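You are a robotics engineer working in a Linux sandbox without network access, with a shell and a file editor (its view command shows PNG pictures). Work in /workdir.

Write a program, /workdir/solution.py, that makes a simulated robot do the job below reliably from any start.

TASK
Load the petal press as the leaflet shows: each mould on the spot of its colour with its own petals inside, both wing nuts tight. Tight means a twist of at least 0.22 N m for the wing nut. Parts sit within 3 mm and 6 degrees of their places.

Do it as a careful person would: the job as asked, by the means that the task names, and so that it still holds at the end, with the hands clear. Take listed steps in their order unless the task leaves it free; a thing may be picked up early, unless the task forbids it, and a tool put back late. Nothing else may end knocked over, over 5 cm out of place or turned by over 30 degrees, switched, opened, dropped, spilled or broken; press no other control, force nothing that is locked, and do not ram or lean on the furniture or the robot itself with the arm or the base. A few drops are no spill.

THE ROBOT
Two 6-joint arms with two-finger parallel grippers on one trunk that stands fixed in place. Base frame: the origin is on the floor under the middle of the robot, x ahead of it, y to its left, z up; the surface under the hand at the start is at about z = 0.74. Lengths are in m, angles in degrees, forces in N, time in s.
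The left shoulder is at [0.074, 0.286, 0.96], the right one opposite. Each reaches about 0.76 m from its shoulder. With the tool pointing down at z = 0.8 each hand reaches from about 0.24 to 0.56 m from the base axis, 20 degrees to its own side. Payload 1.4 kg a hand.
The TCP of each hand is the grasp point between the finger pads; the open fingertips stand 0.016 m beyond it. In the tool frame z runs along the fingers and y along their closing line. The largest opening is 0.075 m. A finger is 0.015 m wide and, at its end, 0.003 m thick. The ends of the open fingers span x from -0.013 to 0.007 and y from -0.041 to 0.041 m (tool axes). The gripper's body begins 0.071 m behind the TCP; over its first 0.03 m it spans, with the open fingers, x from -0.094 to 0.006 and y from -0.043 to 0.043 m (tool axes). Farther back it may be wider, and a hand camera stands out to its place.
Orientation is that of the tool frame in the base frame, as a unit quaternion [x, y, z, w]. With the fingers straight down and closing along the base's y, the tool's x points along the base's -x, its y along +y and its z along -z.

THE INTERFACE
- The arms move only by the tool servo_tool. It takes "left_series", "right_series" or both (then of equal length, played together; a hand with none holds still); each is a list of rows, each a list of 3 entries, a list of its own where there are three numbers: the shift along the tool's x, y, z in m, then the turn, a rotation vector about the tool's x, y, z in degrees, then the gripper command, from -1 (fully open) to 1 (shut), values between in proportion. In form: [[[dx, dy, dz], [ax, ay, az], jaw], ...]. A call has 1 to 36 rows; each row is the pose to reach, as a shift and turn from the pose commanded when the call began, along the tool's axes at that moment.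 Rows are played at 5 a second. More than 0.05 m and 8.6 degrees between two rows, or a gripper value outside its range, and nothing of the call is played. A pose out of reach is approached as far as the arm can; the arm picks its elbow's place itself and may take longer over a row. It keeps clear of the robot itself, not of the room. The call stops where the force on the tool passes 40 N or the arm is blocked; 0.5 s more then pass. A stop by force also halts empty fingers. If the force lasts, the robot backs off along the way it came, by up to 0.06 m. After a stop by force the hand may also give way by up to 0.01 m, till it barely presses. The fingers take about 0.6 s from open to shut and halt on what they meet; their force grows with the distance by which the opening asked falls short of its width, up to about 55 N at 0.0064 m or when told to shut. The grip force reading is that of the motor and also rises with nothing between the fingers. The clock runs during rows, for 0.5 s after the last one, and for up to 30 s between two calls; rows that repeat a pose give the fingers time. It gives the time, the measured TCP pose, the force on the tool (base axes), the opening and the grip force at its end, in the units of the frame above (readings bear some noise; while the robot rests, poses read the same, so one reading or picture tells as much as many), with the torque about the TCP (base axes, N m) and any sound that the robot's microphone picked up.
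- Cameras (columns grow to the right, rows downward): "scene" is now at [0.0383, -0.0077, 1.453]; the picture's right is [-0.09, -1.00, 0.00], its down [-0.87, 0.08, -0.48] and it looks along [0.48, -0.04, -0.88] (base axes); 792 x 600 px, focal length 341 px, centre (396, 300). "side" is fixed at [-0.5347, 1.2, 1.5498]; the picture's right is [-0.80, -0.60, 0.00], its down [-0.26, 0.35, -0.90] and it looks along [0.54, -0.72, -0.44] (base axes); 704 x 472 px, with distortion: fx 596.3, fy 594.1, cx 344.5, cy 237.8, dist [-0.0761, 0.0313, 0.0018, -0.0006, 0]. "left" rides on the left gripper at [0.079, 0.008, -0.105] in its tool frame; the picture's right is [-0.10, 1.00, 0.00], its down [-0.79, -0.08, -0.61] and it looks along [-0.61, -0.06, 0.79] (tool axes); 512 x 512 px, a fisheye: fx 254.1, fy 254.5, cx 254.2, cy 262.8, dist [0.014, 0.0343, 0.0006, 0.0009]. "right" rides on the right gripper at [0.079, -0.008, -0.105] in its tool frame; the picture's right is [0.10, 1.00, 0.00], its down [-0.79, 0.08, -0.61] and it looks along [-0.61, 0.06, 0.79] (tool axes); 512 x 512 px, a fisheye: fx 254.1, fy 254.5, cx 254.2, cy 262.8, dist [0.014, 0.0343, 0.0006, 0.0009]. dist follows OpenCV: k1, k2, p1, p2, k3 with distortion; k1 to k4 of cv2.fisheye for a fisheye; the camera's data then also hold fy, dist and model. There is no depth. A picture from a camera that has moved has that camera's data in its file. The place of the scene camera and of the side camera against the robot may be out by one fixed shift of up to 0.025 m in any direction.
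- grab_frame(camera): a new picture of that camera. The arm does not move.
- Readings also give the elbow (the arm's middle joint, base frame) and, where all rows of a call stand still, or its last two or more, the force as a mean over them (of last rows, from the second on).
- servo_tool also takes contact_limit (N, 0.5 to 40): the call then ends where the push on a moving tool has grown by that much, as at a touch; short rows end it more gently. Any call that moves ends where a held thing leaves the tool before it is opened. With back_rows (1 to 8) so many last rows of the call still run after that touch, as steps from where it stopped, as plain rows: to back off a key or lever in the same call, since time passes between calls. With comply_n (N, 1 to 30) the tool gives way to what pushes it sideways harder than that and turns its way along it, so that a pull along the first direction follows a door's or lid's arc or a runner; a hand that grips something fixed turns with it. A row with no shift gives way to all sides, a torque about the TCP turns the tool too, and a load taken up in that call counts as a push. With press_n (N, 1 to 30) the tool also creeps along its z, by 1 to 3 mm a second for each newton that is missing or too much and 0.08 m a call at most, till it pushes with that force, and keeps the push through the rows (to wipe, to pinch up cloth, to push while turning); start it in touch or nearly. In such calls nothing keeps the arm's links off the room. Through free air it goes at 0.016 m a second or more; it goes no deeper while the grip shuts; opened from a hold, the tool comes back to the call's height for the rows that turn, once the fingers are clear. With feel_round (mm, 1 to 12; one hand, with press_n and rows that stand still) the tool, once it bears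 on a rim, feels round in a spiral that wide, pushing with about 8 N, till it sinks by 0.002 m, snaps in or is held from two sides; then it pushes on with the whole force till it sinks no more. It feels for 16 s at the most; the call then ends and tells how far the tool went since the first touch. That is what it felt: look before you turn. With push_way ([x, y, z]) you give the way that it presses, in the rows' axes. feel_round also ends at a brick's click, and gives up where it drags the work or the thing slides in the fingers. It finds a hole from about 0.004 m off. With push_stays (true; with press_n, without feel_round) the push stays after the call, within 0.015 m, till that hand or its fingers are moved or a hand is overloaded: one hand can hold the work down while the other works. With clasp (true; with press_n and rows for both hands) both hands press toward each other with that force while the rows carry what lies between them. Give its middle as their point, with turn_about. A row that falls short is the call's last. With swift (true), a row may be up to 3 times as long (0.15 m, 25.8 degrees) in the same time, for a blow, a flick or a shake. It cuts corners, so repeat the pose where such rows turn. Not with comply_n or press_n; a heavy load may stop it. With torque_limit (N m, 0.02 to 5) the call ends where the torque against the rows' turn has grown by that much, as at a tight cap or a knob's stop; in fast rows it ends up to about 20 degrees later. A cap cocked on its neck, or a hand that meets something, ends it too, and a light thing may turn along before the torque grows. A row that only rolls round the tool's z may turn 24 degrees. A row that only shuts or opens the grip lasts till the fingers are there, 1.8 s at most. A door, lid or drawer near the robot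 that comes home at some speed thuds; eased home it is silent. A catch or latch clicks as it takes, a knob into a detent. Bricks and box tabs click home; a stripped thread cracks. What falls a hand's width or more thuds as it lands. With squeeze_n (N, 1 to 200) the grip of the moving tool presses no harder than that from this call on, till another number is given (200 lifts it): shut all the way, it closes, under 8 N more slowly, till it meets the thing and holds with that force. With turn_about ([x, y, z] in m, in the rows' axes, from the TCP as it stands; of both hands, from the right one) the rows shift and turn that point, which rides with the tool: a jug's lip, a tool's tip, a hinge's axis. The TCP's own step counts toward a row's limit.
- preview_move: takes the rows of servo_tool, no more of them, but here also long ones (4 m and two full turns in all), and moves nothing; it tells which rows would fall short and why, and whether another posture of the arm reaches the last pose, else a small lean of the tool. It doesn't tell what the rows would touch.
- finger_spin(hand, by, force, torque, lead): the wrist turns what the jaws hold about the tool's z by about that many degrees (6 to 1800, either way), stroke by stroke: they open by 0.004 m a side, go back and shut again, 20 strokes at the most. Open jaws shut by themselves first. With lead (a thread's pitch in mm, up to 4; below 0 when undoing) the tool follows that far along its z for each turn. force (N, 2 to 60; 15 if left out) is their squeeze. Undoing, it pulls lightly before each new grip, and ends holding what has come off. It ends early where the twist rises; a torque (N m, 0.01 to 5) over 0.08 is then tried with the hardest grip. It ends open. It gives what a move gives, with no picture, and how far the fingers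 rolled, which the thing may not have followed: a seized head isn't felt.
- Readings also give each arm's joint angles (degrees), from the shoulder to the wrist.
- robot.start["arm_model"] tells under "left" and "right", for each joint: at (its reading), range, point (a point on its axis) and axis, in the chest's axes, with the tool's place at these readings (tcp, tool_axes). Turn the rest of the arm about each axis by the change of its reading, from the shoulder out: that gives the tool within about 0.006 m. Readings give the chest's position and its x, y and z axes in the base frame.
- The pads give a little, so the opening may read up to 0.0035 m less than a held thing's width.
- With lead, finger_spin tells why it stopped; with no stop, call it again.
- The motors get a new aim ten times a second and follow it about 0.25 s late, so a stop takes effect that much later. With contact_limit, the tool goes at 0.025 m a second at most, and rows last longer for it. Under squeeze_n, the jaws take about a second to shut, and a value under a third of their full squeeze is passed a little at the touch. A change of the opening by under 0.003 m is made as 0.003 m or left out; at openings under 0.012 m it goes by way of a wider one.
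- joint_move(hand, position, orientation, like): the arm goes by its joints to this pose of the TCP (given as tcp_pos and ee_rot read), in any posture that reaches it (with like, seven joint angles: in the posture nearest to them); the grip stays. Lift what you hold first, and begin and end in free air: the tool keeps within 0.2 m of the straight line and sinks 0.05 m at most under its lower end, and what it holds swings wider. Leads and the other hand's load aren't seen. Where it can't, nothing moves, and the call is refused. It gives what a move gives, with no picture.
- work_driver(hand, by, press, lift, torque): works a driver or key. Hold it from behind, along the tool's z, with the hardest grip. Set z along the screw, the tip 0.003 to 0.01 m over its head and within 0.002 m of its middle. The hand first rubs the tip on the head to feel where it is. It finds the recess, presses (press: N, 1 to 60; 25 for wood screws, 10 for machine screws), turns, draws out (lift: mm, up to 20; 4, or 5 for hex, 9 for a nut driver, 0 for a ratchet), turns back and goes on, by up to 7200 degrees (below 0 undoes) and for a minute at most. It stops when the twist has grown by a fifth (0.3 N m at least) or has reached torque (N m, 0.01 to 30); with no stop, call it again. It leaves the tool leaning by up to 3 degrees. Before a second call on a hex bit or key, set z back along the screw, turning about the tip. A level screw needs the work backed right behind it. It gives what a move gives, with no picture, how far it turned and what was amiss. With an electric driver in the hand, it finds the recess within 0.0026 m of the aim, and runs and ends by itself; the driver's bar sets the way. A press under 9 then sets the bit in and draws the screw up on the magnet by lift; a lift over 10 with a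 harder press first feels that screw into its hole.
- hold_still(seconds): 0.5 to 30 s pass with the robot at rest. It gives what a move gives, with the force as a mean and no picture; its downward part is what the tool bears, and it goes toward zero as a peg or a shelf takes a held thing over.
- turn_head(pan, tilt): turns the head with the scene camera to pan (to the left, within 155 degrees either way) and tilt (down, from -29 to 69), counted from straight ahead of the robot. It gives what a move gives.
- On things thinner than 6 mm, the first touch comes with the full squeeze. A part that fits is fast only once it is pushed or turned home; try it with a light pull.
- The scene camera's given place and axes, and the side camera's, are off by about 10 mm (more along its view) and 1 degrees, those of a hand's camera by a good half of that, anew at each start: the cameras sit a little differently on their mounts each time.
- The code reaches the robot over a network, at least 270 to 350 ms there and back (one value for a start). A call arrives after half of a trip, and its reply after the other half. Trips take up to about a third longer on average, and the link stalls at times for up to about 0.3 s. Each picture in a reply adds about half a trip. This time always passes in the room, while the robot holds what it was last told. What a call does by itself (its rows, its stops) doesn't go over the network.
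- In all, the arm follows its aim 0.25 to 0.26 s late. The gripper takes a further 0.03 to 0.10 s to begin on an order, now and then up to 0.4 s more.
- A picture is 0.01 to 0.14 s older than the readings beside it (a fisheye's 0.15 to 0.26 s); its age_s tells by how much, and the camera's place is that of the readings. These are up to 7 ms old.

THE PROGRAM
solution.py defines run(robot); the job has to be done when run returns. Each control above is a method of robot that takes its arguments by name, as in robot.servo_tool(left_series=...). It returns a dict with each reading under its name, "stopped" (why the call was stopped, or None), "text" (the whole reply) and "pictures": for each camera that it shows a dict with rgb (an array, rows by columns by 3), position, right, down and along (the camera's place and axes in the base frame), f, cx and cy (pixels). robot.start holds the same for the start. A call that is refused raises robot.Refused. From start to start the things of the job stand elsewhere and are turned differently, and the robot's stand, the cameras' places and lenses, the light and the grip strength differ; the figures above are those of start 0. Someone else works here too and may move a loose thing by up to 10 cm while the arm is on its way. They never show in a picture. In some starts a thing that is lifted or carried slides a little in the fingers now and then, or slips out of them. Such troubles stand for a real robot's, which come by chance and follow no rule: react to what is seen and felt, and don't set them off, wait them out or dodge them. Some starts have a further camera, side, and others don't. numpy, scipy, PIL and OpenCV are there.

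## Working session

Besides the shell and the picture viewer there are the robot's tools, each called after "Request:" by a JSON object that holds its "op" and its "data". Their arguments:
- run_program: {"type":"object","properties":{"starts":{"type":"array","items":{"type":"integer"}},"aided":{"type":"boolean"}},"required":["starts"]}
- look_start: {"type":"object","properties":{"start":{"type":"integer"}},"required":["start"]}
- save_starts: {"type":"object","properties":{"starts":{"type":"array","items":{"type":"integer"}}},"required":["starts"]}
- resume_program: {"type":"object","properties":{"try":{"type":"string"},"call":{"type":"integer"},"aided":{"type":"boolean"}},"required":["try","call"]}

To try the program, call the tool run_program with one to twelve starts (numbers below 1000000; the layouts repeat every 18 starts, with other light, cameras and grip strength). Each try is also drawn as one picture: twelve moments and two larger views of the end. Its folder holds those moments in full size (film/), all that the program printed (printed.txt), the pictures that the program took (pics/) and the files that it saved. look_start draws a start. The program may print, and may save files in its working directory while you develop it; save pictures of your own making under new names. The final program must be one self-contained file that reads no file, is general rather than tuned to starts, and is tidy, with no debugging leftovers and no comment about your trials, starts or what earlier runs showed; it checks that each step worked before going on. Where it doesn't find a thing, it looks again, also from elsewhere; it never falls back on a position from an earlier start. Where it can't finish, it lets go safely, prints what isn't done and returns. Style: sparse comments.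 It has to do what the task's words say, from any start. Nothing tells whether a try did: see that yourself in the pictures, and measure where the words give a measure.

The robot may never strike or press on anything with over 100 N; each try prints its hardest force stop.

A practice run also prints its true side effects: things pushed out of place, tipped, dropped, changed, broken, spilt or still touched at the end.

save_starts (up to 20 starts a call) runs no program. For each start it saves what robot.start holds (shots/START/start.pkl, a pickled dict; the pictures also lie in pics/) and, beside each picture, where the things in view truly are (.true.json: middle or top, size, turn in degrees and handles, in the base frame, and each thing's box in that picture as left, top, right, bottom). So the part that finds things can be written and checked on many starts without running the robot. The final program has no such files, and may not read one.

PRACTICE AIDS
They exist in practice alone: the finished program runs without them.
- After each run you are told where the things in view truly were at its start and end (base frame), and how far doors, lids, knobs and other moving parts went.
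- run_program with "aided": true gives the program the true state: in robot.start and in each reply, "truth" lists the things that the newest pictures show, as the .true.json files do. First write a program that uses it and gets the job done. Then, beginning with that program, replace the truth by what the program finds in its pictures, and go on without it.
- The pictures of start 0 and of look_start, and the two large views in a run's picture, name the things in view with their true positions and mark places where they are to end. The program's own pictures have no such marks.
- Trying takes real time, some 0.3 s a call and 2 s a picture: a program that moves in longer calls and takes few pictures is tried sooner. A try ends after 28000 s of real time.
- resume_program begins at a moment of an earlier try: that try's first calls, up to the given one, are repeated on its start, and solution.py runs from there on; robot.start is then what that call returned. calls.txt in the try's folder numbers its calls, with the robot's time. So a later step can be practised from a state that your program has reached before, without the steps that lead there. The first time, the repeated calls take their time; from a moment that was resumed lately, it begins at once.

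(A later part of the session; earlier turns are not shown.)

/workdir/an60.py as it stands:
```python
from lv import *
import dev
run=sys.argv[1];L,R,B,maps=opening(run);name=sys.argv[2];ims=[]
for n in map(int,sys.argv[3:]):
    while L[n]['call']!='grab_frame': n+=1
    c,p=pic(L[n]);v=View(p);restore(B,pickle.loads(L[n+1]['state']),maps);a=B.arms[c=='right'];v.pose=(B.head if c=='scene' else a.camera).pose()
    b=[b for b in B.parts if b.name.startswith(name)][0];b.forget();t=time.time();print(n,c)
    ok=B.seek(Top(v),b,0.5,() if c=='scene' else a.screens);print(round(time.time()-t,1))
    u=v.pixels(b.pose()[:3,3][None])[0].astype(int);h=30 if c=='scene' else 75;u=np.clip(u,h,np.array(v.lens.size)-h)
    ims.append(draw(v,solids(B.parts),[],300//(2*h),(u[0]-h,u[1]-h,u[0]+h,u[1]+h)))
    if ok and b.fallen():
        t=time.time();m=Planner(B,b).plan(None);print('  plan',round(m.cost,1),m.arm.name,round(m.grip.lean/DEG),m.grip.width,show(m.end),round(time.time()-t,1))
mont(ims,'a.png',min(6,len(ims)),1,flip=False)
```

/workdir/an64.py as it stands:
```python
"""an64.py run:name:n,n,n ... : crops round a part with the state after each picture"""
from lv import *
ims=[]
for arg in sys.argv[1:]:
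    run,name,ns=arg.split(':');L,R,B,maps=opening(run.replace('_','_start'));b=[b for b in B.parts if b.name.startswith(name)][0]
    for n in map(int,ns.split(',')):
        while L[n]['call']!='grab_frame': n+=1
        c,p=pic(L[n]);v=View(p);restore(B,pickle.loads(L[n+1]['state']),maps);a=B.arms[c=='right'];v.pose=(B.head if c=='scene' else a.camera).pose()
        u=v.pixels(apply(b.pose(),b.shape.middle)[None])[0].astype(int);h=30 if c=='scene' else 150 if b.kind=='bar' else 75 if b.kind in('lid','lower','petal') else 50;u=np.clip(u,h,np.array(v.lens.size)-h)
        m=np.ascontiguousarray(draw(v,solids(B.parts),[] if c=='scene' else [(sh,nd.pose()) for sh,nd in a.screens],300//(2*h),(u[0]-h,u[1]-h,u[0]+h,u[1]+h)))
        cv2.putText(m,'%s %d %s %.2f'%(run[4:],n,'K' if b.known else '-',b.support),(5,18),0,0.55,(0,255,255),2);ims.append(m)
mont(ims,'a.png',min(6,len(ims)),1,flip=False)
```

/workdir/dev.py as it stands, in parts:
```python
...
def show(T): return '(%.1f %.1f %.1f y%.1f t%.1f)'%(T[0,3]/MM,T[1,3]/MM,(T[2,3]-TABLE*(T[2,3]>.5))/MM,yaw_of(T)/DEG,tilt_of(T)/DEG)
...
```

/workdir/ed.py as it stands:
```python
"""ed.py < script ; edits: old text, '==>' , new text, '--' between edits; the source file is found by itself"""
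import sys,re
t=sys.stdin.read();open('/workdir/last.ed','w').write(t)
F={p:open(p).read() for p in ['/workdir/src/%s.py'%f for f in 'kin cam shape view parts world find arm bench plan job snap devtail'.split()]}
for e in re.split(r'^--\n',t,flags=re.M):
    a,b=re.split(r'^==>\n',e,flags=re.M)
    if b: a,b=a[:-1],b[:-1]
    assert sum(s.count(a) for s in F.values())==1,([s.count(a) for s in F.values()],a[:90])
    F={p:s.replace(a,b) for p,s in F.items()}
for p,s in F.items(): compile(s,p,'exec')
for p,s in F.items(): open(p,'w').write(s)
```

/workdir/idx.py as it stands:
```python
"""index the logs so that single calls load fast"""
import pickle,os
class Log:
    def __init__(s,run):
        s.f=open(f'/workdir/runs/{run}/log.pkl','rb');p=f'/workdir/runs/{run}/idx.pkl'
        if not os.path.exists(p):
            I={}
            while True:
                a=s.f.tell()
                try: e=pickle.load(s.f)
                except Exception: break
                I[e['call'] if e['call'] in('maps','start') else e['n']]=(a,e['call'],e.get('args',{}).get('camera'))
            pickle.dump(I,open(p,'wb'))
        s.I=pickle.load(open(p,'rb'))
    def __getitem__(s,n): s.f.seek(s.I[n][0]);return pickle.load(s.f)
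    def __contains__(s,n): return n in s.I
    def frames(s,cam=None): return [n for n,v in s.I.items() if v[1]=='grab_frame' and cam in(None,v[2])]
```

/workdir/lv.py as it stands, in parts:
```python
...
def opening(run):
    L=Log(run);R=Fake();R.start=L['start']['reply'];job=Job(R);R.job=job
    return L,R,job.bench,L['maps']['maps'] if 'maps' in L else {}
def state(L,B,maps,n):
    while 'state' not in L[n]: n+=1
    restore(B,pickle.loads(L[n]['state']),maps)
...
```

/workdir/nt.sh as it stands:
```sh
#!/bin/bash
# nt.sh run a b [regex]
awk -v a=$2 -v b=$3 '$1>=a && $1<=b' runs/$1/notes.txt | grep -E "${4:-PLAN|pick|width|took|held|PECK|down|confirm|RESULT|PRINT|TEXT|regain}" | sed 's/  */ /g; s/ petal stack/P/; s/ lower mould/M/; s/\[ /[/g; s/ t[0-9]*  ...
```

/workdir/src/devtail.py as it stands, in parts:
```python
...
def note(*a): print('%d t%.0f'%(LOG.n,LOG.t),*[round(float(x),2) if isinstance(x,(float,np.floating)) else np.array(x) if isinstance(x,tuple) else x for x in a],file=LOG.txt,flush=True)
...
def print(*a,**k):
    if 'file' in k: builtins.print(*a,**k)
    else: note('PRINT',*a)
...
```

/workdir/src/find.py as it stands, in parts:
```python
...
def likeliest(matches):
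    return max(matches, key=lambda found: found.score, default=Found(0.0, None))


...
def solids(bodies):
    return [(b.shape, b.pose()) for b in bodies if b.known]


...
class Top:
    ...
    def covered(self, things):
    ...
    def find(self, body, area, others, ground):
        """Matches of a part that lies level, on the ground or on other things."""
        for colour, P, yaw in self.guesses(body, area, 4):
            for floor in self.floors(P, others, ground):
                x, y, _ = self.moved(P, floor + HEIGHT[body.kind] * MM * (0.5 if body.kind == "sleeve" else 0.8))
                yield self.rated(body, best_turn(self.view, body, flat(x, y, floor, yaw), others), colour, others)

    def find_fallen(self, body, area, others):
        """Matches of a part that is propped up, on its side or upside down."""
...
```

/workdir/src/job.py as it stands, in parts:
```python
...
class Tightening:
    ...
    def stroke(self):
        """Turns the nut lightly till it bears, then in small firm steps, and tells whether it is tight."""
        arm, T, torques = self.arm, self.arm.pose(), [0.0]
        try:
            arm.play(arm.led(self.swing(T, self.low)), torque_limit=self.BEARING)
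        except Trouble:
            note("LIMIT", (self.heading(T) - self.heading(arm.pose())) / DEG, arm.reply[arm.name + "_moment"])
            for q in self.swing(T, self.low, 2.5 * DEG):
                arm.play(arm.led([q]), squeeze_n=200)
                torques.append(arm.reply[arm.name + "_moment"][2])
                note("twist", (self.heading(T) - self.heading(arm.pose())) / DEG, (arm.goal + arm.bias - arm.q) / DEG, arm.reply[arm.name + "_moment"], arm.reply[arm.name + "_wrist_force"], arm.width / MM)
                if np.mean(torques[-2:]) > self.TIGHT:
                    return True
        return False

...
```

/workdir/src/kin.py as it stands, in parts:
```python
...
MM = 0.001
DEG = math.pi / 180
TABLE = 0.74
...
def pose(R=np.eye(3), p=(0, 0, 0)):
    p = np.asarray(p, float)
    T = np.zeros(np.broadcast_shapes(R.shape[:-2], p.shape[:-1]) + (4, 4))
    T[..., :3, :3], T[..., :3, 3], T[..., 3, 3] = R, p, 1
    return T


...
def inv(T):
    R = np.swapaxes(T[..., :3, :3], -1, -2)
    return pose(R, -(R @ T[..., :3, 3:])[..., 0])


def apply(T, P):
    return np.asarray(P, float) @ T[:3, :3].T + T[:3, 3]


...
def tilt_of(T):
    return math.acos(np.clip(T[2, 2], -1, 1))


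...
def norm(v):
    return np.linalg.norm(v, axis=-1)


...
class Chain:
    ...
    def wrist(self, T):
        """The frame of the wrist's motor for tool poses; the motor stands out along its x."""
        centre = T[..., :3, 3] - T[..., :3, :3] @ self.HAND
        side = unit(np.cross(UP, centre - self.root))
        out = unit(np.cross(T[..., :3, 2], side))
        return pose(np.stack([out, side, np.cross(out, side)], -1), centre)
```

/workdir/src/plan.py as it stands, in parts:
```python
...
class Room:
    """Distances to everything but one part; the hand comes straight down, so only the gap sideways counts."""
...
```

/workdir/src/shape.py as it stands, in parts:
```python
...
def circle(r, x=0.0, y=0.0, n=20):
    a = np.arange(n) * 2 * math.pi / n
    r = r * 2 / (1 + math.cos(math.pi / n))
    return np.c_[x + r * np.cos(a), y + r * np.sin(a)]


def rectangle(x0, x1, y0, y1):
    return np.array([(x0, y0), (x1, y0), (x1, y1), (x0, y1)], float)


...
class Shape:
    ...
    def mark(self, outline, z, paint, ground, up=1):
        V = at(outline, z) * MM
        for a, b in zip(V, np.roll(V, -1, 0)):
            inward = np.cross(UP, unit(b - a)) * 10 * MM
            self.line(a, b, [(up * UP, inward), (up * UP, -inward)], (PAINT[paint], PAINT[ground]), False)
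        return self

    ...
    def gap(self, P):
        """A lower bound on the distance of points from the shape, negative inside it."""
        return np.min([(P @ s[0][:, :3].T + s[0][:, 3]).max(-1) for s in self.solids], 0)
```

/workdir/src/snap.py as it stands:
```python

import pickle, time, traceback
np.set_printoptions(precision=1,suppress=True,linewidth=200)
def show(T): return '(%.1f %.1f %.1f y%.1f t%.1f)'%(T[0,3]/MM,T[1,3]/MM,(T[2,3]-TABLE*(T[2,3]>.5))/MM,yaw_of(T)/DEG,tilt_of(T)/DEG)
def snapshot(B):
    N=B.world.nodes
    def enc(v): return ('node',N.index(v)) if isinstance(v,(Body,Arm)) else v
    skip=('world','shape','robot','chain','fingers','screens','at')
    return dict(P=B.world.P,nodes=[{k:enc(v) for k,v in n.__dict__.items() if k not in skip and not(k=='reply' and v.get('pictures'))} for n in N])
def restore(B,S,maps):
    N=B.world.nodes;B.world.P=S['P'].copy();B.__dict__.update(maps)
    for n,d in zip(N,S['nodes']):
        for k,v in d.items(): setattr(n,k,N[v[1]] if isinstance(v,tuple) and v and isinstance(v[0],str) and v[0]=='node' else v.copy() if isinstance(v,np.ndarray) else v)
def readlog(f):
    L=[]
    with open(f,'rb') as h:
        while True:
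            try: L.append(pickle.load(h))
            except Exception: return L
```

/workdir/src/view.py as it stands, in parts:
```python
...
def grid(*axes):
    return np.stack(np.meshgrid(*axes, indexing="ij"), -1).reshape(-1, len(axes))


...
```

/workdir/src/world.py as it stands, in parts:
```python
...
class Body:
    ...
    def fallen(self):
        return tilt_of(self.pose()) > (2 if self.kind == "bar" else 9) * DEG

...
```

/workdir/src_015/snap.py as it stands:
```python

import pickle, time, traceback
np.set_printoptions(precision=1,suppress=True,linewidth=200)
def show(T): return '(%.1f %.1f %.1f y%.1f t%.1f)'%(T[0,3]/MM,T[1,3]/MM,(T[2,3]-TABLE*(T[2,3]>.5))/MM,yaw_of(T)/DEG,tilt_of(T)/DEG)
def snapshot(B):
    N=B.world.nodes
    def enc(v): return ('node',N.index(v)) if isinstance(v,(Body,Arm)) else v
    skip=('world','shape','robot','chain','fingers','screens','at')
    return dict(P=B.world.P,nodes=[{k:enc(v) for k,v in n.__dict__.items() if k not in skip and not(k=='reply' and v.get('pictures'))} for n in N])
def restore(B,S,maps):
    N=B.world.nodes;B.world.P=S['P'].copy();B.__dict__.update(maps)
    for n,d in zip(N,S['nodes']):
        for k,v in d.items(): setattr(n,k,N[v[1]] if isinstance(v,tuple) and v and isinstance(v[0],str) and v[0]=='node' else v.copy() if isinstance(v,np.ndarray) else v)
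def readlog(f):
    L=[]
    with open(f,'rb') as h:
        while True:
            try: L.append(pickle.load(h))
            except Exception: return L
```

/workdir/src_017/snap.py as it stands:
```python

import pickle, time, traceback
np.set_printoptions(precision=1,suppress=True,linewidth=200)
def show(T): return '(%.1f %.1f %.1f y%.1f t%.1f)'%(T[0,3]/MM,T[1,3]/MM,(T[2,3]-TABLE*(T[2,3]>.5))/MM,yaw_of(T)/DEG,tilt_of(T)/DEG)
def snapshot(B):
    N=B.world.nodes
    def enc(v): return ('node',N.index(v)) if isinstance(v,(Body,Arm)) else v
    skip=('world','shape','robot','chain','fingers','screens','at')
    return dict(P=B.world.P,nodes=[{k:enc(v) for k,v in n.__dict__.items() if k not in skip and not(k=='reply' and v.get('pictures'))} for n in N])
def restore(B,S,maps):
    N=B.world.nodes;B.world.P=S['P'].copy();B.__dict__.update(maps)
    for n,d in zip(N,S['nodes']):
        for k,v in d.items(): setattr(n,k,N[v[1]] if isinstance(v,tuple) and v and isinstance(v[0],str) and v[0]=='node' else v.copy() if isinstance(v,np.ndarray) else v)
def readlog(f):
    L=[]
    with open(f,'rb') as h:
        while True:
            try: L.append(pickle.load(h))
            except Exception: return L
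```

View /workdir/a.png

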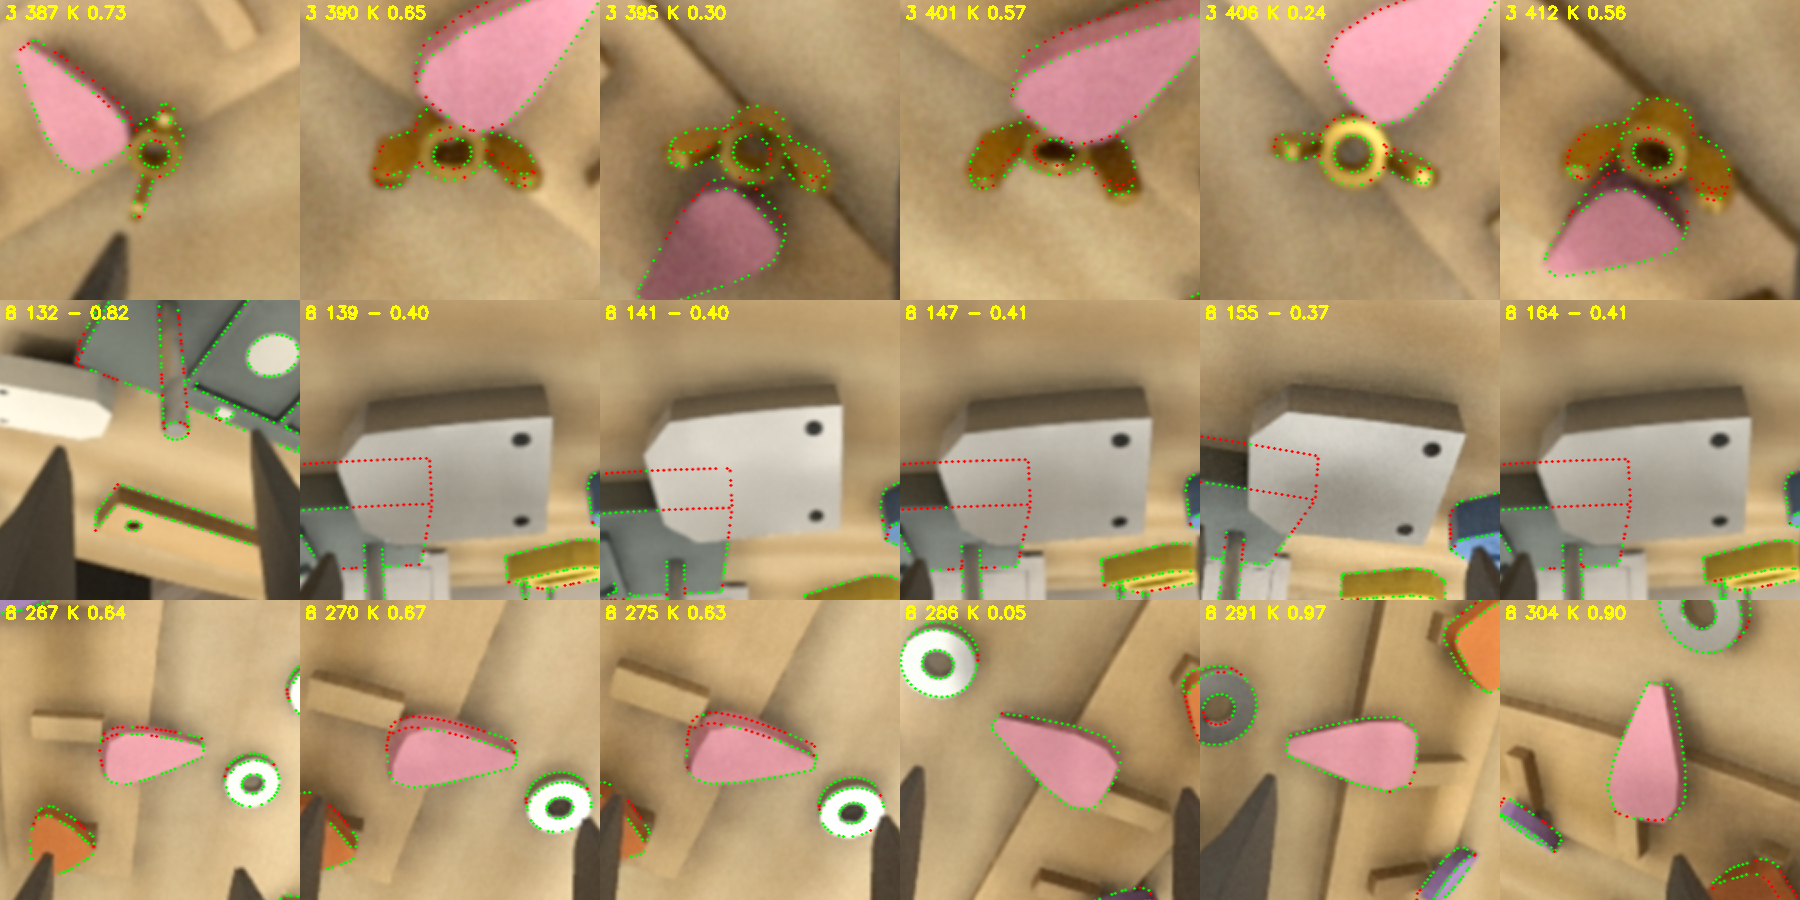

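```bash
cd /workdir && P='PLAN|PRINT|pick|took|width'; ./nt.sh 018_start1 95 112 "$P" 130 | head -8;echo; ./nt.sh 018_start0 60 130 "$P" 130;echo;  ./nt.sh 018_start3 99 135 "$P" 130; echo; ./nt.sh 018_start5 59 82 "$P" 130; echo; ./nt.sh 018_start8 288 302 "$P" 130; python an64.py "018_0:sleeve 1:66,69,72,84,101,105" "018_5:clamp:58,62,65,68,72,78" "018_3:purple:102,105,108,111,114,123"
```

```text
95 PLAN redP right 44 35.0 11.4 False (407.8 -149.0 32.8 y-159.5 t89.6) (280.0 -360.0 0.0 y90.0 t0.0)
102 pick redP off [0.1 0.6 -0.2] [-0.2 0.3 0. ] support 0.45
103 width 30.2 35.0 4.3
103 PRINT the grip on redP failed
106 PRINT found no way to fit redP
111 PRINT found no way to fit redP
112 PRINT found no way to fit redP

60 PLAN sleeve 1 right -36 17.5 6.9 False (368.1 -325.0 7.5 y-34.3 t86.5) (360.0 -340.0 0.0 y120.0 t0.0)
66 pick sleeve 1 off [-3. -2. 3.6] [0.1 0.3 -1. ] support 0.97
69 pick sleeve 1 off [-3.6 -3.9 4.9] [0.1 -0.5 -1.3] support 1.0
72 pick sleeve 1 off [-4.1 -4.6 6.8] [0.5 -0.9 -0.6] support 0.99
75 pick sleeve 1 off [-2.9 -4.1 7. ] [0.4 -0.5 -0.7] support 0.99
76 PRINT the fingers do not get round sleeve 1
78 PLAN sleeve 1 right -36 17.5 7.5 False (368.3 -324.5 7.5 y-33.4 t88.2) (360.0 -340.0 0.0 y150.0 t0.0)
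84 pick sleeve 1 off [-3.2 -2.2 3.5] [0.6 0.2 0. ] support 1.0
87 pick sleeve 1 off [-5.1 -0.7 4.9] [0.1 -0.6 0.5] support 1.0
90 pick sleeve 1 off [-4.1 1.7 5.4] [-0.3 -0.5 -0.2] support 1.0
93 pick sleeve 1 off [-3.4 -0.3 5.9] [0.1 -0.1 -0.2] support 1.0
94 PRINT the fingers do not get round sleeve 1
96 PLAN sleeve 1 right 39 17.5 8.5 False (368.0 -324.0 7.1 y-32.9 t89.5) (360.0 -340.0 0.0 y120.0 t0.0)
103 pick sleeve 1 off [0.3 1.3 1.4] [-0. 0. -0.1] support 0.92
105 PRINT the right arm stopped in row 7 (right hand): the force on the tool passed its limit at 40 N (the readings are from after
107 PLAN sleeve 1 right 39 17.5 8.8 False (368.4 -324.2 8.6 y-32.9 t90.0) (360.0 -340.0 0.0 y150.0 t0.0)
113 pick sleeve 1 off [2. 1.4 1.7] [-0.2 0.2 0.2] support 0.96
116 pick sleeve 1 off [1.3 0.8 2.3] [-0.1 0.4 -0.4] support 0.96
119 pick sleeve 1 off [2.2 -0.1 1.1] [-0.2 0.3 0.2] support 0.77
120 width 16.5 17.5 55.0
121 took sleeve 1 [-13.5 0.5 28.3] 0.85
130 PLAN sleeve 1 right -20 17.5 3.4 True (363.8 -343.2 -0.0 y-90.6 t0.0) (417.7 -223.7 15.6 y-88.7 t0.2)

99 PLAN purpleP right -36 43.0 9.2 False (261.2 -222.0 4.6 y85.6 t22.7) (240.0 -200.0 0.0 y-60.0 t0.0)
105 pick purpleP off [-9.8 6.4 13.4] [0.4 -0.3 1.5] support 0.97
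108 pick purpleP off [-9. 9.7 16.4] [-0.1 -1.4 1.3] support 0.98
111 pick purpleP off [-7.6 8.6 16. ] [-0.1 0.1 0.6] support 0.97
114 pick purpleP off [-8.2 9.5 17.8] [-0.5 -0.2 0.3] support 0.97
115 PRINT the fingers do not get round purpleP
117 PLAN purpleP right -36 43.0 13.7 False (262.1 -224.2 5.7 y84.5 t24.1) (240.0 -180.0 0.0 y-60.0 t0.0)
123 pick purpleP off [-10.8 9.5 15. ] [-0.1 -1. 1.8] support 0.96
126 pick purpleP off [-8.9 9.3 15.8] [-0.1 -0.2 1.1] support 0.96
129 pick purpleP off [-8.2 10.2 17.6] [-0.2 -0.2 0.9] support 0.96
132 pick purpleP off [-9.5 8.7 18.3] [0.1 -0.7 0.5] support 0.98
133 PRINT the fingers do not get round purpleP
135 PLAN purpleP right -10 17.0 8.4 False (262.2 -224.5 6.2 y84.3 t25.7) (240.0 -180.0 0.0 y0.0 t0.0)

59 PLAN clamp bar right 0 32.0 5.0 False (409.4 -142.0 11.2 y-89.1 t25.9) (400.0 -140.0 0.0 y-150.0 t0.0)
65 pick clamp bar off [1.4 3.9 3.1] [0.1 -1.1 0.4] support 1.0
68 pick clamp bar off [2. 3.4 4.1] [-1.1 0.3 0.1] support 1.0
71 pick clamp bar off [-0.2 1.6 5.6] [-0.4 -0.4 0.1] support 0.81
73 PRINT the right arm stopped in row 5 (right hand): the force on the tool passed its limit at 40 N (the readings are from after 
75 PLAN clamp bar right -10 32.0 5.2 False (406.5 -141.5 6.8 y-88.9 t29.9) (400.0 -140.0 0.0 y-60.0 t0.0)
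79 PRINT clamp bar is not as it was
81 PLAN clamp bar right 15 32.0 2.6 True (403.8 -141.7 0.0 y89.6 t0.0) (515.5 -111.0 50.0 y90.5 t0.1)

288 PLAN pinkP right 0 42.0 6.0 False (364.5 -282.2 11.9 y-92.1 t46.6) (300.0 -380.0 0.0 y-90.0 t0.0)
294 pick pinkP off [-1.9 -1.2 4.4] [1.1 -3.5 0.7] support 0.89
297 pick pinkP off [1.7 -3. 3.4] [0.7 -0.9 -0. ] support 0.87
299 PRINT the right arm stopped in row 6 (right hand): the force on the tool passed its limit at 40 N (the readings are from after
301 PLAN pinkP right 22 24.0 6.8 False (365.5 -283.8 8.7 y-94.2 t48.8) (340.0 -300.0 0.0 y30.0 t0.0)
```

View /workdir/a.png

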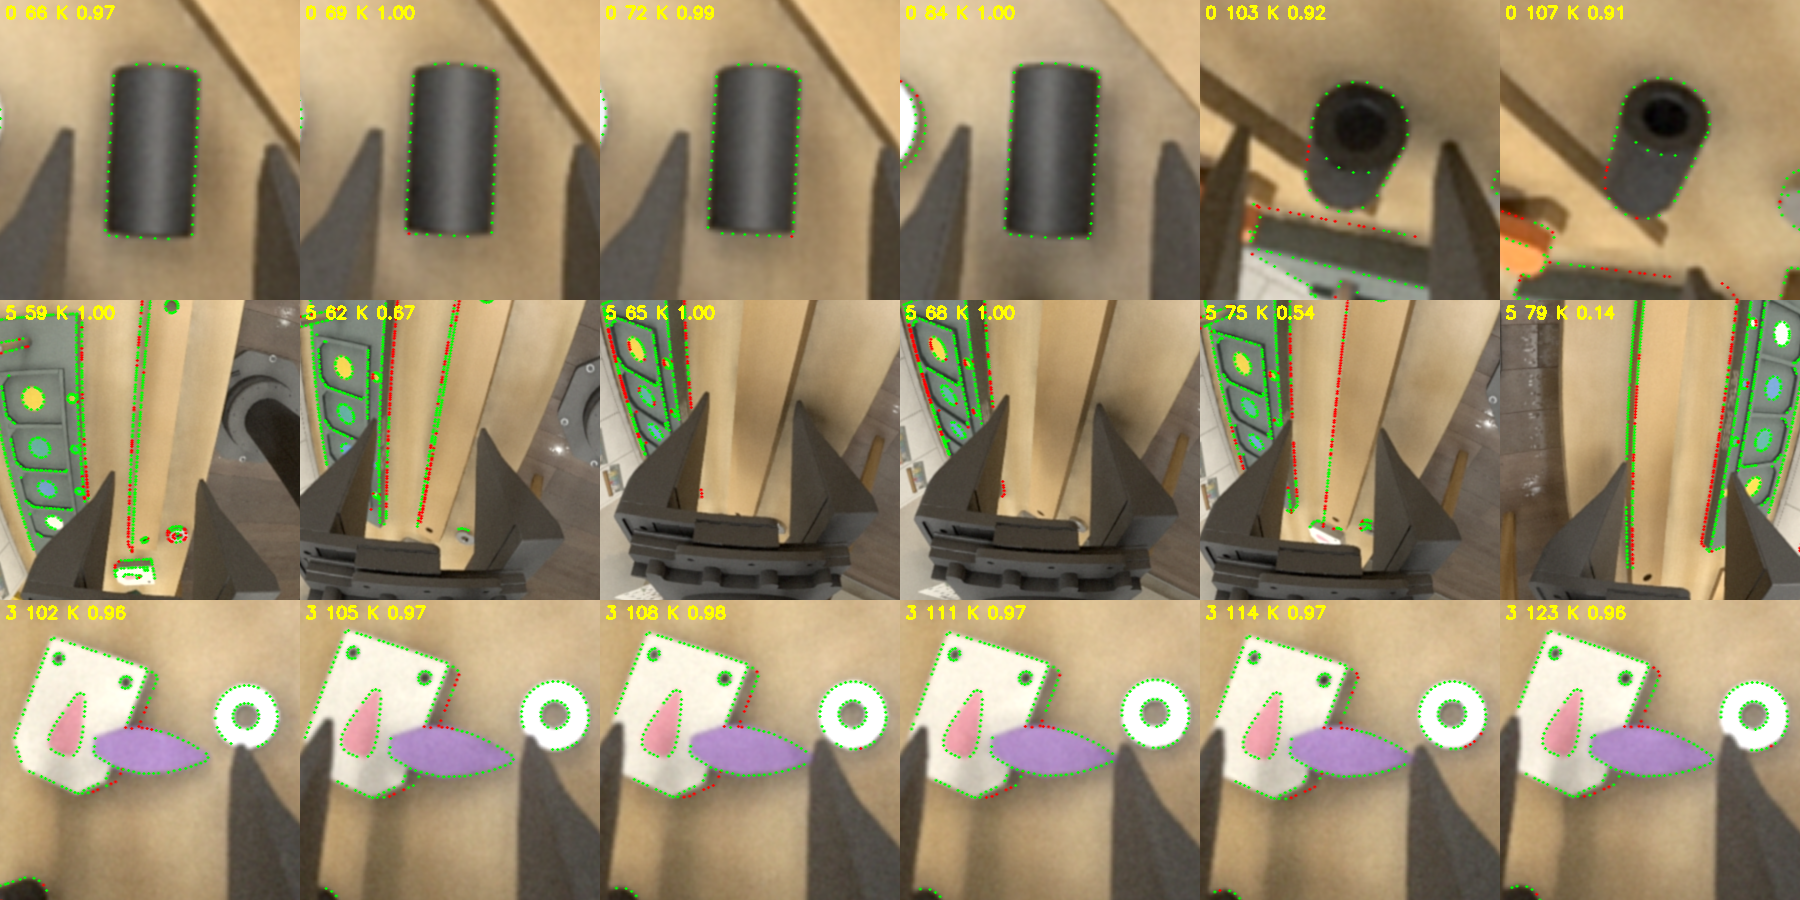

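```bash
cd /workdir && cat > an65.py <<'E'
from lv import *
for arg in sys.argv[1:]:
    run,n,side=arg.split(':');L,R,B,maps=opening(run.replace('_','_start'));n=int(n);state(L,B,maps,n+1);a=B.arms[side=='r'];T=a.pose();room=Room(B)
    P=room.POINTS+(a.width/2*room.SIDES)[:,None]*(0,1,0);P=np.r_[apply(T,P),apply(a.chain.wrist(T[None])[0],room.WRIST[:,:3])];r=np.r_[room.RADII,room.WRIST[:,3]]
    print(arg,'tcp',T[:3,3]/MM,'tool z',T[:3,2],'x',T[:3,0],'open',a.width,'q',a.q/DEG,'goal-q',(a.goal-a.q)/DEG,L[n-1]['reply'][a.name+'_wrist_force'],L[n-1]['reply'][a.name+'_moment'])
    i=(P[:,2]-r).argmin();print('  table',(P[i,2]-r[i]-TABLE)/MM,apply(inv(T),P[i])/MM, 'minx',(P[:,0]-r).min())
    for b in (*B.parts,B.board):
        g=b.shape.gap(apply(inv(b.pose()),P))-r;i=g.argmin()
        if g[i]<.012: print('  ',b.name,round(g[i]/MM,1),apply(inv(T),P[i])/MM)
E
python an65.py 018_3:105:r 018_3:114:r 018_0:66:r 018_0:75:r 018_0:103:r 018_11:164:r 018_3:55:r 018_6:66:r; ./nt.sh 018_start6 60 80 'PLAN|pick|PRINT' 120; ./nt.sh 018_start11 158 176 'PLAN|pick|PRINT' 120;  sed -n 110,171p src/kin.py | grep -n -A8 "def wrist"
```

```text
018_3:105:r tcp [ 257.1 -215.6  784.8] tool z [ 0.3 -0.6 -0.7] x [-0.3 -0.8  0.6] open 0.0581 q [ 51.8  38.7 124.9  42.8  32.7 -20.4] goal-q [-0.2  2.7  0.6 -4.6 -0.   0.8] [-1.8, -0.3, 15.2] [1.83, 0.41, 0.08]
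  table 17.55691125489456 [-7.9 30.6 16. ] minx 0.17466647527140466
   clamp bar 9.6 [-61.9  49.4 -44. ]
   washer 2 11.6 [-7.9 30.6 16. ]
018_3:114:r tcp [ 258.3 -211.6  788.3] tool z [ 0.3 -0.6 -0.7] x [-0.3 -0.8  0.6] open 0.0576 q [ 52.5  39.3 123.6  44.3  33.8 -17.6] goal-q [-0.1  4.3  1.4 -7.6 -0.9  1. ] [-0.3, 2.5, 23.4] [2.73, 0.73, -0.14]
  table 20.431147145166804 [-7.9 30.4 16. ] minx 0.17102097877645245
   clamp bar 8.6 [-79.9  60.1 -64. ]
018_0:66:r tcp [ 350.7 -345.8  765.4] tool z [ 0.5  0.4 -0.8] x [0.3 0.7 0.6] open 0.0376 q [-35.6  32.7 147.6 -14.1 -36.1  88.4] goal-q [ 0.1  1.  -0.2 -1.2  0.3 -0.4] [-1.5, 1.0, 7.2] [-0.55, 0.68, -0.1]
  table 3.0644349864584752 [ -7.9 -20.4  16. ] minx 0.18759050745360722
   sleeve 1 7.0 [ -7.9 -18.3  16. ]
   washer 2 10.4 [  6.  -21.1  12. ]
018_0:75:r tcp [ 350.6 -348.6  768.1] tool z [ 0.5  0.4 -0.8] x [0.3 0.7 0.6] open 0.0374 q [-36.8  33.3 146.6 -12.8 -38.   86.5] goal-q [ 0.7  3.4 -0.2 -3.   1.3 -1.8] [-6.8, -0.6, 25.8] [-1.83, 2.47, -0.23]
  table 5.822606704310784 [ -7.9 -20.3  16. ] minx 0.18742791825073735
   sleeve 1 5.0 [ -7.9 -18.2  16. ]
018_0:103:r tcp [ 350.3 -348.4  762.4] tool z [ 0.5  0.4 -0.7] x [-0.3 -0.7 -0.6] open 0.0376 q [-20.2  18.6 152.2 -15.4 -33.8 -74.8] goal-q [ 0.3  0.5 -0.1 -0.6  0.3  0.3] [-0.6, -0.1, 2.5] [-0.03, 0.05, -0.03]
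  table 1.305845077133494 [ 6.  20.4 16. ] minx 0.19867552460931975
   sleeve 1 7.4 [-1.  18.3 16. ]
   washer 2 9.4 [-11.5  21.1  12. ]
018_11:164:r tcp [ 407.6 -404.5  768. ] tool z [-0.2 -0.3 -0.9] x [-0.3  0.9 -0.3] open 0.0632 q [-11.1  46.   91.5  51.6  24.7  63.6] goal-q [ 0.   0.3 -0.1 -0.  -0.2  0.3] [1.4, -0.8, 1.5] [0.07, -0.03, 0.06]
  table 1.0477147548159094 [ 6.  33.2 16. ] minx 0.35948057566669483
   pink petal stack 3.4 [  6.  -33.9  12. ]
   purple petal stack 8.9 [-0.9 31.1 16. ]
   petal board 10.3 [  6.  -33.9  12. ]
018_3:55:r tcp [ 309.4 -286.6  773.4] tool z [-0.1  0.6 -0.8] x [-0.2  0.8  0.6] open 0.0638 q [-22.8  41.  119.9  42.4 -32.9  50.1] goal-q [ 0.1  1.9  1.  -3.8  0.1 -0.9] [1.9, -1.9, 8.5] [-1.26, 0.1, 0.16]
  table 15.05589310005817 [ -7.9 -33.5  16. ] minx 0.24840884991825973
   base 7.4 [-32.2  38.5 -11. ]
   pink petal stack 10.5 [-86. -38. -78.]
   orange petal stack 6.0 [-61.9 -52.3 -44. ]
   nut 2 10.7 [-32.2  32.6 -11. ]
018_6:66:r tcp [ 534.4 -523.   783.8] tool z [ 0. -0. -1.] x [0.7 0.7 0. ] open 0.037 q [-30.9  65.3  48.8  61.5  -1.3 106.9] goal-q [ 0.   0.4  0.4 -0.3 -0.1  0.3] [9.2, -4.9, -0.3] [0.05, 0.08, 0.02]
  table 27.50860058728255 [ -7.9 -20.1  16. ] minx 0.42957075997103084
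   sleeve 1 5.9 [ -1. -18.  16.]
60 PLAN sleeve 1 right 0 17.5 2.1 True (529.6 -523.0 0.0 y-135.0 t0.0) (488.3 -273.0 16.1 y-90.4 t0.1)
67 pick sleeve 1 off [0.2 -2. 6.6] [0.6 -0. 0.1] support 0.92
70 pick sleeve 1 off [0.6 2.4 -3.4] [-0.5 -0. -0.1] support 0.95
73 pick sleeve 1 off [0.2 -2.4 5.3] [0.4 -0. -0.2] support 0.92
76 pick sleeve 1 off [0.6 -0.4 3.3] [0.3 -0. 0.1] support 0.91
77 PRINT the fingers do not get round sleeve 1
79 PLAN sleeve 1 right -20 17.5 3.6 True (529.9 -523.1 -0.0 y-135.0 t0.0) (488.5 -273.0 16.1 y104.6 t0.1)
158 PLAN purpleP right 15 43.0 6.0 False (401.9 -408.6 7.1 y-77.6 t19.4) (440.0 -420.0 0.0 y-30.0 t0.0)
164 pick purpleP off [2.6 -0.1 3.6] [-0.2 0.2 -0. ] support 0.98
167 pick purpleP off [1.3 1.2 3.4] [0.8 0.3 0.3] support 0.99
170 pick purpleP off [1.7 -1.3 4.5] [0.3 0.1 -0.1] support 0.99
173 pick purpleP off [0. 2.4 4. ] [-0.2 -0.2 0.2] support 1.0
174 PRINT the fingers do not get round purpleP
176 PLAN purpleP right 8 43.0 6.9 False (401.8 -409.4 5.9 y-78.1 t19.2) (440.0 -440.0 0.0 y180.0 t0.0)
58:    def wrist(self, T):
59-        """The frame of the wrist's motor for tool poses; the motor stands out along its x."""
60-        centre = T[..., :3, 3] - T[..., :3, :3] @ self.HAND
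61-        side = unit(np.cross(UP, centre - self.root))
62-        out = unit(np.cross(T[..., :3, 2], side))
```

```bash
cd /workdir && cat > an66.py <<'E'
from lv import *
np.set_printoptions(precision=2)
for arg in sys.argv[1:]:
    run,n,side=arg.split(':');L,R,B,maps=opening(run.replace('_','_start'));n=int(n);state(L,B,maps,n+1);a=B.arms[side=='r'];T=a.pose()
    F=np.array(L[n-1]['reply'][a.name+'_wrist_force']);M=np.array(L[n-1]['reply'][a.name+'_moment']);r0=np.cross(F,M)/(F@F)
    print(arg,T[2,:3],(T[2,3]-TABLE)/MM)
    for h in (0,14,34):
        p=T[:3,3]+r0;p=p+F/F[2]*(TABLE+h*MM-p[2]);print('   h',h,p/MM,'tool',apply(inv(T),p)/MM)
    print('  ',[(b.name,(b.pose()[:3,3]/MM).round()) for b in B.parts if norm((b.pose()[:3,3]-p)[:2])<.07+b.shape.radius])
E
python an66.py 018_3:105:r 018_3:114:r 018_0:72:r 018_0:75:r 018_0:93:r 018_3:61:r; ls runs/018_start0/film | head -20; cat runs/018_start0/calls.txt | sed -n '64,96p' | cut -c1-60 | awk 'NR%6==1'
```

```text
018_3:105:r [ 0.57 -0.35 -0.74] 44.77099049002431
   h 0 [235.58 -95.4  740.  ] tool [-114.2    41.41  -46.36]
   h 14 [233.93 -95.68 754.  ] tool [-105.64   38.    -57.03]
   h 34 [231.56 -96.07 774.  ] tool [-93.41  33.11 -72.27]
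   [('base', array([ 401., -155.,  740.])), ('clamp bar', array([238.,  17., 740.]))]
018_3:114:r [ 0.56 -0.39 -0.73] 48.33590270792709
   h 0 [ 227.31 -100.19  740.  ] tool [-104.87   53.3   -43.37]
   h 14 [227.13 -98.69 754.  ] tool [-98.07  48.1  -54.56]
   h 34 [226.87 -96.56 774.  ] tool [-88.36  40.69 -70.53]
   [('base', array([ 402., -156.,  740.])), ('clamp bar', array([238.,  17., 740.]))]
018_0:72:r [ 0.6   0.28 -0.75] 28.933461699632957
   h 0 [ 252.17 -423.69  740.  ] tool [-103.46  -44.93  -60.88]
   h 14 [ 248.26 -424.1   754.  ] tool [-96.53 -43.93 -73.62]
   h 34 [ 242.68 -424.68  774.  ] tool [-86.62 -42.5  -91.83]
   []
018_0:75:r [ 0.6   0.27 -0.75] 28.137885475427947
   h 0 [ 262.15 -416.98  740.  ] tool [-94.57 -40.28 -52.31]
   h 14 [ 258.46 -417.31  754.  ] tool [-87.57 -39.19 -64.94]
   h 34 [ 253.19 -417.77  774.  ] tool [-77.56 -37.65 -82.98]
   []
018_0:93:r [ 0.59 -0.25 -0.77] 26.17491624164425
   h 0 [ 334.01 -471.61  740.  ] tool [-97.75  54.54 -58.05]
   h 14 [ 332.98 -471.95  754.  ] tool [-90.29  50.46 -69.23]
   h 34 [ 331.52 -472.44  774.  ] tool [-79.64  44.63 -85.2 ]
   [('nut 1', array([ 332., -493.,  740.]))]
018_3:61:r [ 0.6   0.05 -0.8 ] 28.73775334651718
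   h 0 [ 272.13 -401.49  740.  ] tool [-99.57 -57.7  -42.78]
   h 14 [ 275.39 -401.97  754.  ] tool [-92.14 -53.89 -54.5 ]
   h 34 [ 280.05 -402.66  774.  ] tool [-81.54 -48.45 -71.23]
   [('pink petal stack', array([ 304., -429.,  756.])), ('orange petal stack', array([ 292., -378.,  756.]))]
00_0s.png
01_24s.png
02_76s.png
03_100s.png
04_131s.png
05_197s.png
06_283s.png
07_357s.png
08_442s.png
09_547s.png
10_757s.png
11_866s.png
64 229.5 s servo_tool
70 241.7 s servo_tool
76 254.3 s servo_tool
82 276.3 s servo_tool
88 288.1 s servo_tool
94 300.0 s servo_tool
```

```bash
cd /workdir && python ed.py <<'E'
    rows += [(*p, 11, 0) for p in grid(np.linspace(-86, 0, 6), np.linspace(-38, 38, 5), [-78])]
==>
    rows += [(-90, side * y, -59, 7, side) for side in (1, -1) for y in (7, 24)]
    rows += [(*p, 11, 0) for p in grid(np.linspace(-86, 0, 6), np.linspace(-38, 38, 5), [-78])]
--
max(0, TABLE + 0.5 * MM - tips[:, 2].min()))
        self.lean, self.width, self.narrowest = lean, width * MM, width * MM
==>
max(0, TABLE + 1.5 * MM - tips[:, 2].min()))
        self.lean, self.width, self.narrowest = lean, width * MM, 0.85 * width * MM
--
        off = self.reach_round(arm, body, grip)
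==>
        off = self.reach_round(arm, body, grip, 1.25 if body.fallen() else 1)
--
    def reach_round(self, arm, body, grip, slack=1.0):
==>
    def reach_round(self, arm, body, grip, slack):
--
    tilts = {"lower": propped + [(-167, 0)], "lid": propped + [(180, 0)], "petal": propped + list(circle(55, n=8)),
==>
    flipped = [(180, 0), *circle(154, n=8)]
    tilts = {"lower": propped + flipped, "lid": propped + flipped, "petal": propped + list(circle(55, n=8)),
--
        s.mark(circle(2.4, x, -19.5, 12), top, "hole", colour)
==>
        hole = circle(2.4, x, -19.5, 12)
        s.mark(hole, top, "hole", colour).mark(hole, 0, "hole", colour, -1)
--
        floors = {TABLE: area}
        if body.kind == "petal":
            racked = top.covered(solids([self.board])) | (not self.board.known)
            floors = {TABLE: area & ~racked, TABLE + PEDESTAL * MM: area & racked}
        score, T = found = likeliest(f for z, part in floors.items() for f in top.find(body, part, things, z))
        note("seek", body.name, round(score, 2), None if T is None else show(T))
        if score < least + 0.1 * bool(screens) and self.mapped is not None and not body.known:
            area = table & ~top.covered(solids(b for b in others if b.paint == body.paint))
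            score, T = likeliest([found, *(f for f in top.find_fallen(body, area, things) if f.score > 0.64)])
            note("seek fallen", body.name, round(score, 2), None if T is None else show(T))
==>
        racked = top.covered(solids([self.board])) | (body.kind == "petal" and not self.board.known)
        floors = {TABLE: area & ~racked, TABLE + (PEDESTAL if body.kind == "petal" else BOARD) * MM: area & racked}
        score, T = likeliest(f for z, part in floors.items() for f in top.find(body, part, things, z))
        note("seek", body.name, round(score, 2), None if T is None else show(T))
        if score < (0.88 if screens else least) and self.mapped is not None and not body.known:
            area = table & ~top.covered(solids(b for b in others if b.paint == body.paint))
            free = likeliest(top.find_fallen(body, area, things))
            note("seek fallen", body.name, round(free.score, 2), None if free.pose is None else show(free.pose))
            if free.score > max(score + 0.03, 0.64):
                confirms = score > least and tilt_of(free.pose) < 7 * DEG and norm((free.pose - T)[:3, 3]) < 7 * MM
                score, T = free.score, T if confirms else free.pose
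--
PLATE, RIB, PITCH, STUD, STUD_TOP, LEAD, PEDESTAL = 16.0, 5.0, 49.6, 124.2, 84.0, 1.25, 16.0
==>
PLATE, RIB, PITCH, STUD, STUD_TOP, LEAD, BOARD, PEDESTAL = 16.0, 5.0, 49.6, 124.2, 84.0, 1.25, 6.0, 16.0
--
rectangle(-104, 104, -27, 27), 0, 6)
==>
rectangle(-104, 104, -27, 27), 0, BOARD)
--
-10, 10), 6, 16), "beech", False)
==>
-10, 10), BOARD, PEDESTAL), "beech", False)
E
python an60.py 018_start3 "nut 1" 387 390 395 401 406 412 | grep -v "^[0-9.]*$"; cp a.png b.png; python an60.py 018_start8 "white lid" 132 135 139 141 155| grep -v "^[0-9.]*$"; python an60.py 018_start8 "pink" 267 270| grep -v "^[0-9.]*$"; ./nt.sh 018_start1 103 113 'PLAN|PRINT|seek|track' 150; ./nt.sh 018_start8 267 276 'PLAN|PRINT|seek|track' 150
```

```text
387 right
seek nut 1 0.79 (324.6 -410.1 6.0 y145.1 t0.0)
seek fallen nut 1 0.84 (326.4 -410.5 -0.2 y-34.4 t2.5)
390 right
seek nut 1 0.79 (327.4 -402.5 0.0 y146.1 t0.0)
seek fallen nut 1 0.71 (325.3 -405.7 4.1 y-31.6 t4.4)
395 right
seek nut 1 0.71 (323.1 -409.8 6.0 y146.3 t0.0)
seek fallen nut 1 0.79 (322.3 -410.6 2.6 y-33.8 t1.3)
401 right
seek nut 1 0.66 (330.8 -400.6 0.0 y147.5 t0.0)
seek fallen nut 1 0.6 (326.8 -404.9 4.2 y-29.1 t3.9)
406 right
seek nut 1 0.85 (325.2 -408.6 6.0 y146.3 t0.0)
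seek fallen nut 1 0.85 (324.3 -407.1 2.1 y-33.7 t4.9)
412 right
seek nut 1 0.81 (323.0 -410.9 6.0 y145.1 t0.0)
seek fallen nut 1 0.7 (322.4 -411.1 4.5 y144.1 t3.4)
132 left
seek white lid 0.33 (341.5 143.3 0.0 y-166.5 t0.0)
seek fallen white lid 0.42 (368.4 -280.6 21.5 y165.2 t87.9)
135 scene
seek white lid 0.5 (348.5 146.8 0.0 y17.3 t0.0)
seek fallen white lid 0.72 (341.0 142.8 20.8 y-170.2 t161.9)
  plan 141.6 left 0 0.044 (317.8 119.9 20.4 y180.0 t161.9) 10.2
139 left
seek white lid 0.26 (341.0 138.3 0.0 y-103.6 t0.0)
seek fallen white lid 0.77 (339.4 142.3 21.9 y-169.1 t157.4)
  plan 140.0 left 0 0.044 (317.3 120.0 21.5 y180.0 t157.4) 10.0
141 left
seek white lid 0.31 (341.4 143.5 0.0 y-166.2 t0.0)
seek fallen white lid 0.76 (339.0 142.1 22.4 y-168.8 t157.5)
  plan 140.1 left 0 0.044 (317.3 120.0 21.5 y180.0 t157.5) 9.5
155 right
seek white lid 0.27 (370.6 109.7 32.4 y110.6 t0.0)
seek fallen white lid 0.72 (339.4 142.0 21.9 y-167.0 t158.4)
  plan 140.4 left 0 0.044 (317.4 120.0 21.1 y180.0 t158.4) 9.5
267 right
seek pink petal stack 0.77 (364.1 -276.8 0.0 y-76.6 t0.0)
seek fallen pink petal stack 0.92 (363.6 -276.2 4.1 y-80.1 t37.5)
  plan 7.3 right 0 0.042 (300.0 -380.0 0.0 y90.0 t0.0) 5.3
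270 right
seek pink petal stack 0.65 (363.4 -275.6 0.0 y-71.9 t0.0)
seek fallen pink petal stack 0.8 (365.1 -280.6 7.2 y-89.0 t22.1)
  plan 5.2 right 0 0.042 (340.0 -320.0 0.0 y180.0 t0.0) 6.3
103 PRINT the grip on redP failed
106 track right camera 0.77 missed: []
106 PRINT found no way to fit redP
108 track right camera 0.84 missed: []
111 track head camera 0.89 missed: []
111 PRINT found no way to fit redP
112 track head camera 0.89 missed: []
112 PRINT found no way to fit redP
113 track head camera 0.9 missed: []
113 PRINT found no way to fit redP
267 track right camera 0.89 missed: []
267 seek pinkP 0.77 (364.1 -276.8 0.0 y-76.6 t0.0)
267 PLAN pinkP right 8 42.0 2.3 True (364.1 -276.8 0.0 y-76.6 t0.0) (411.3 71.6 27.8 y-88.7 t0.2)
270 track right camera 0.85 missed: []
270 PRINT things have moved near pinkP
272 track right camera 0.87 missed: []
272 PLAN pinkP right 8 42.0 4.3 True (363.2 -275.9 -0.0 y-72.3 t0.0) (411.3 71.6 27.8 y-88.7 t0.2)
275 track right camera 0.86 missed: []
275 PRINT things have moved near pinkP
```

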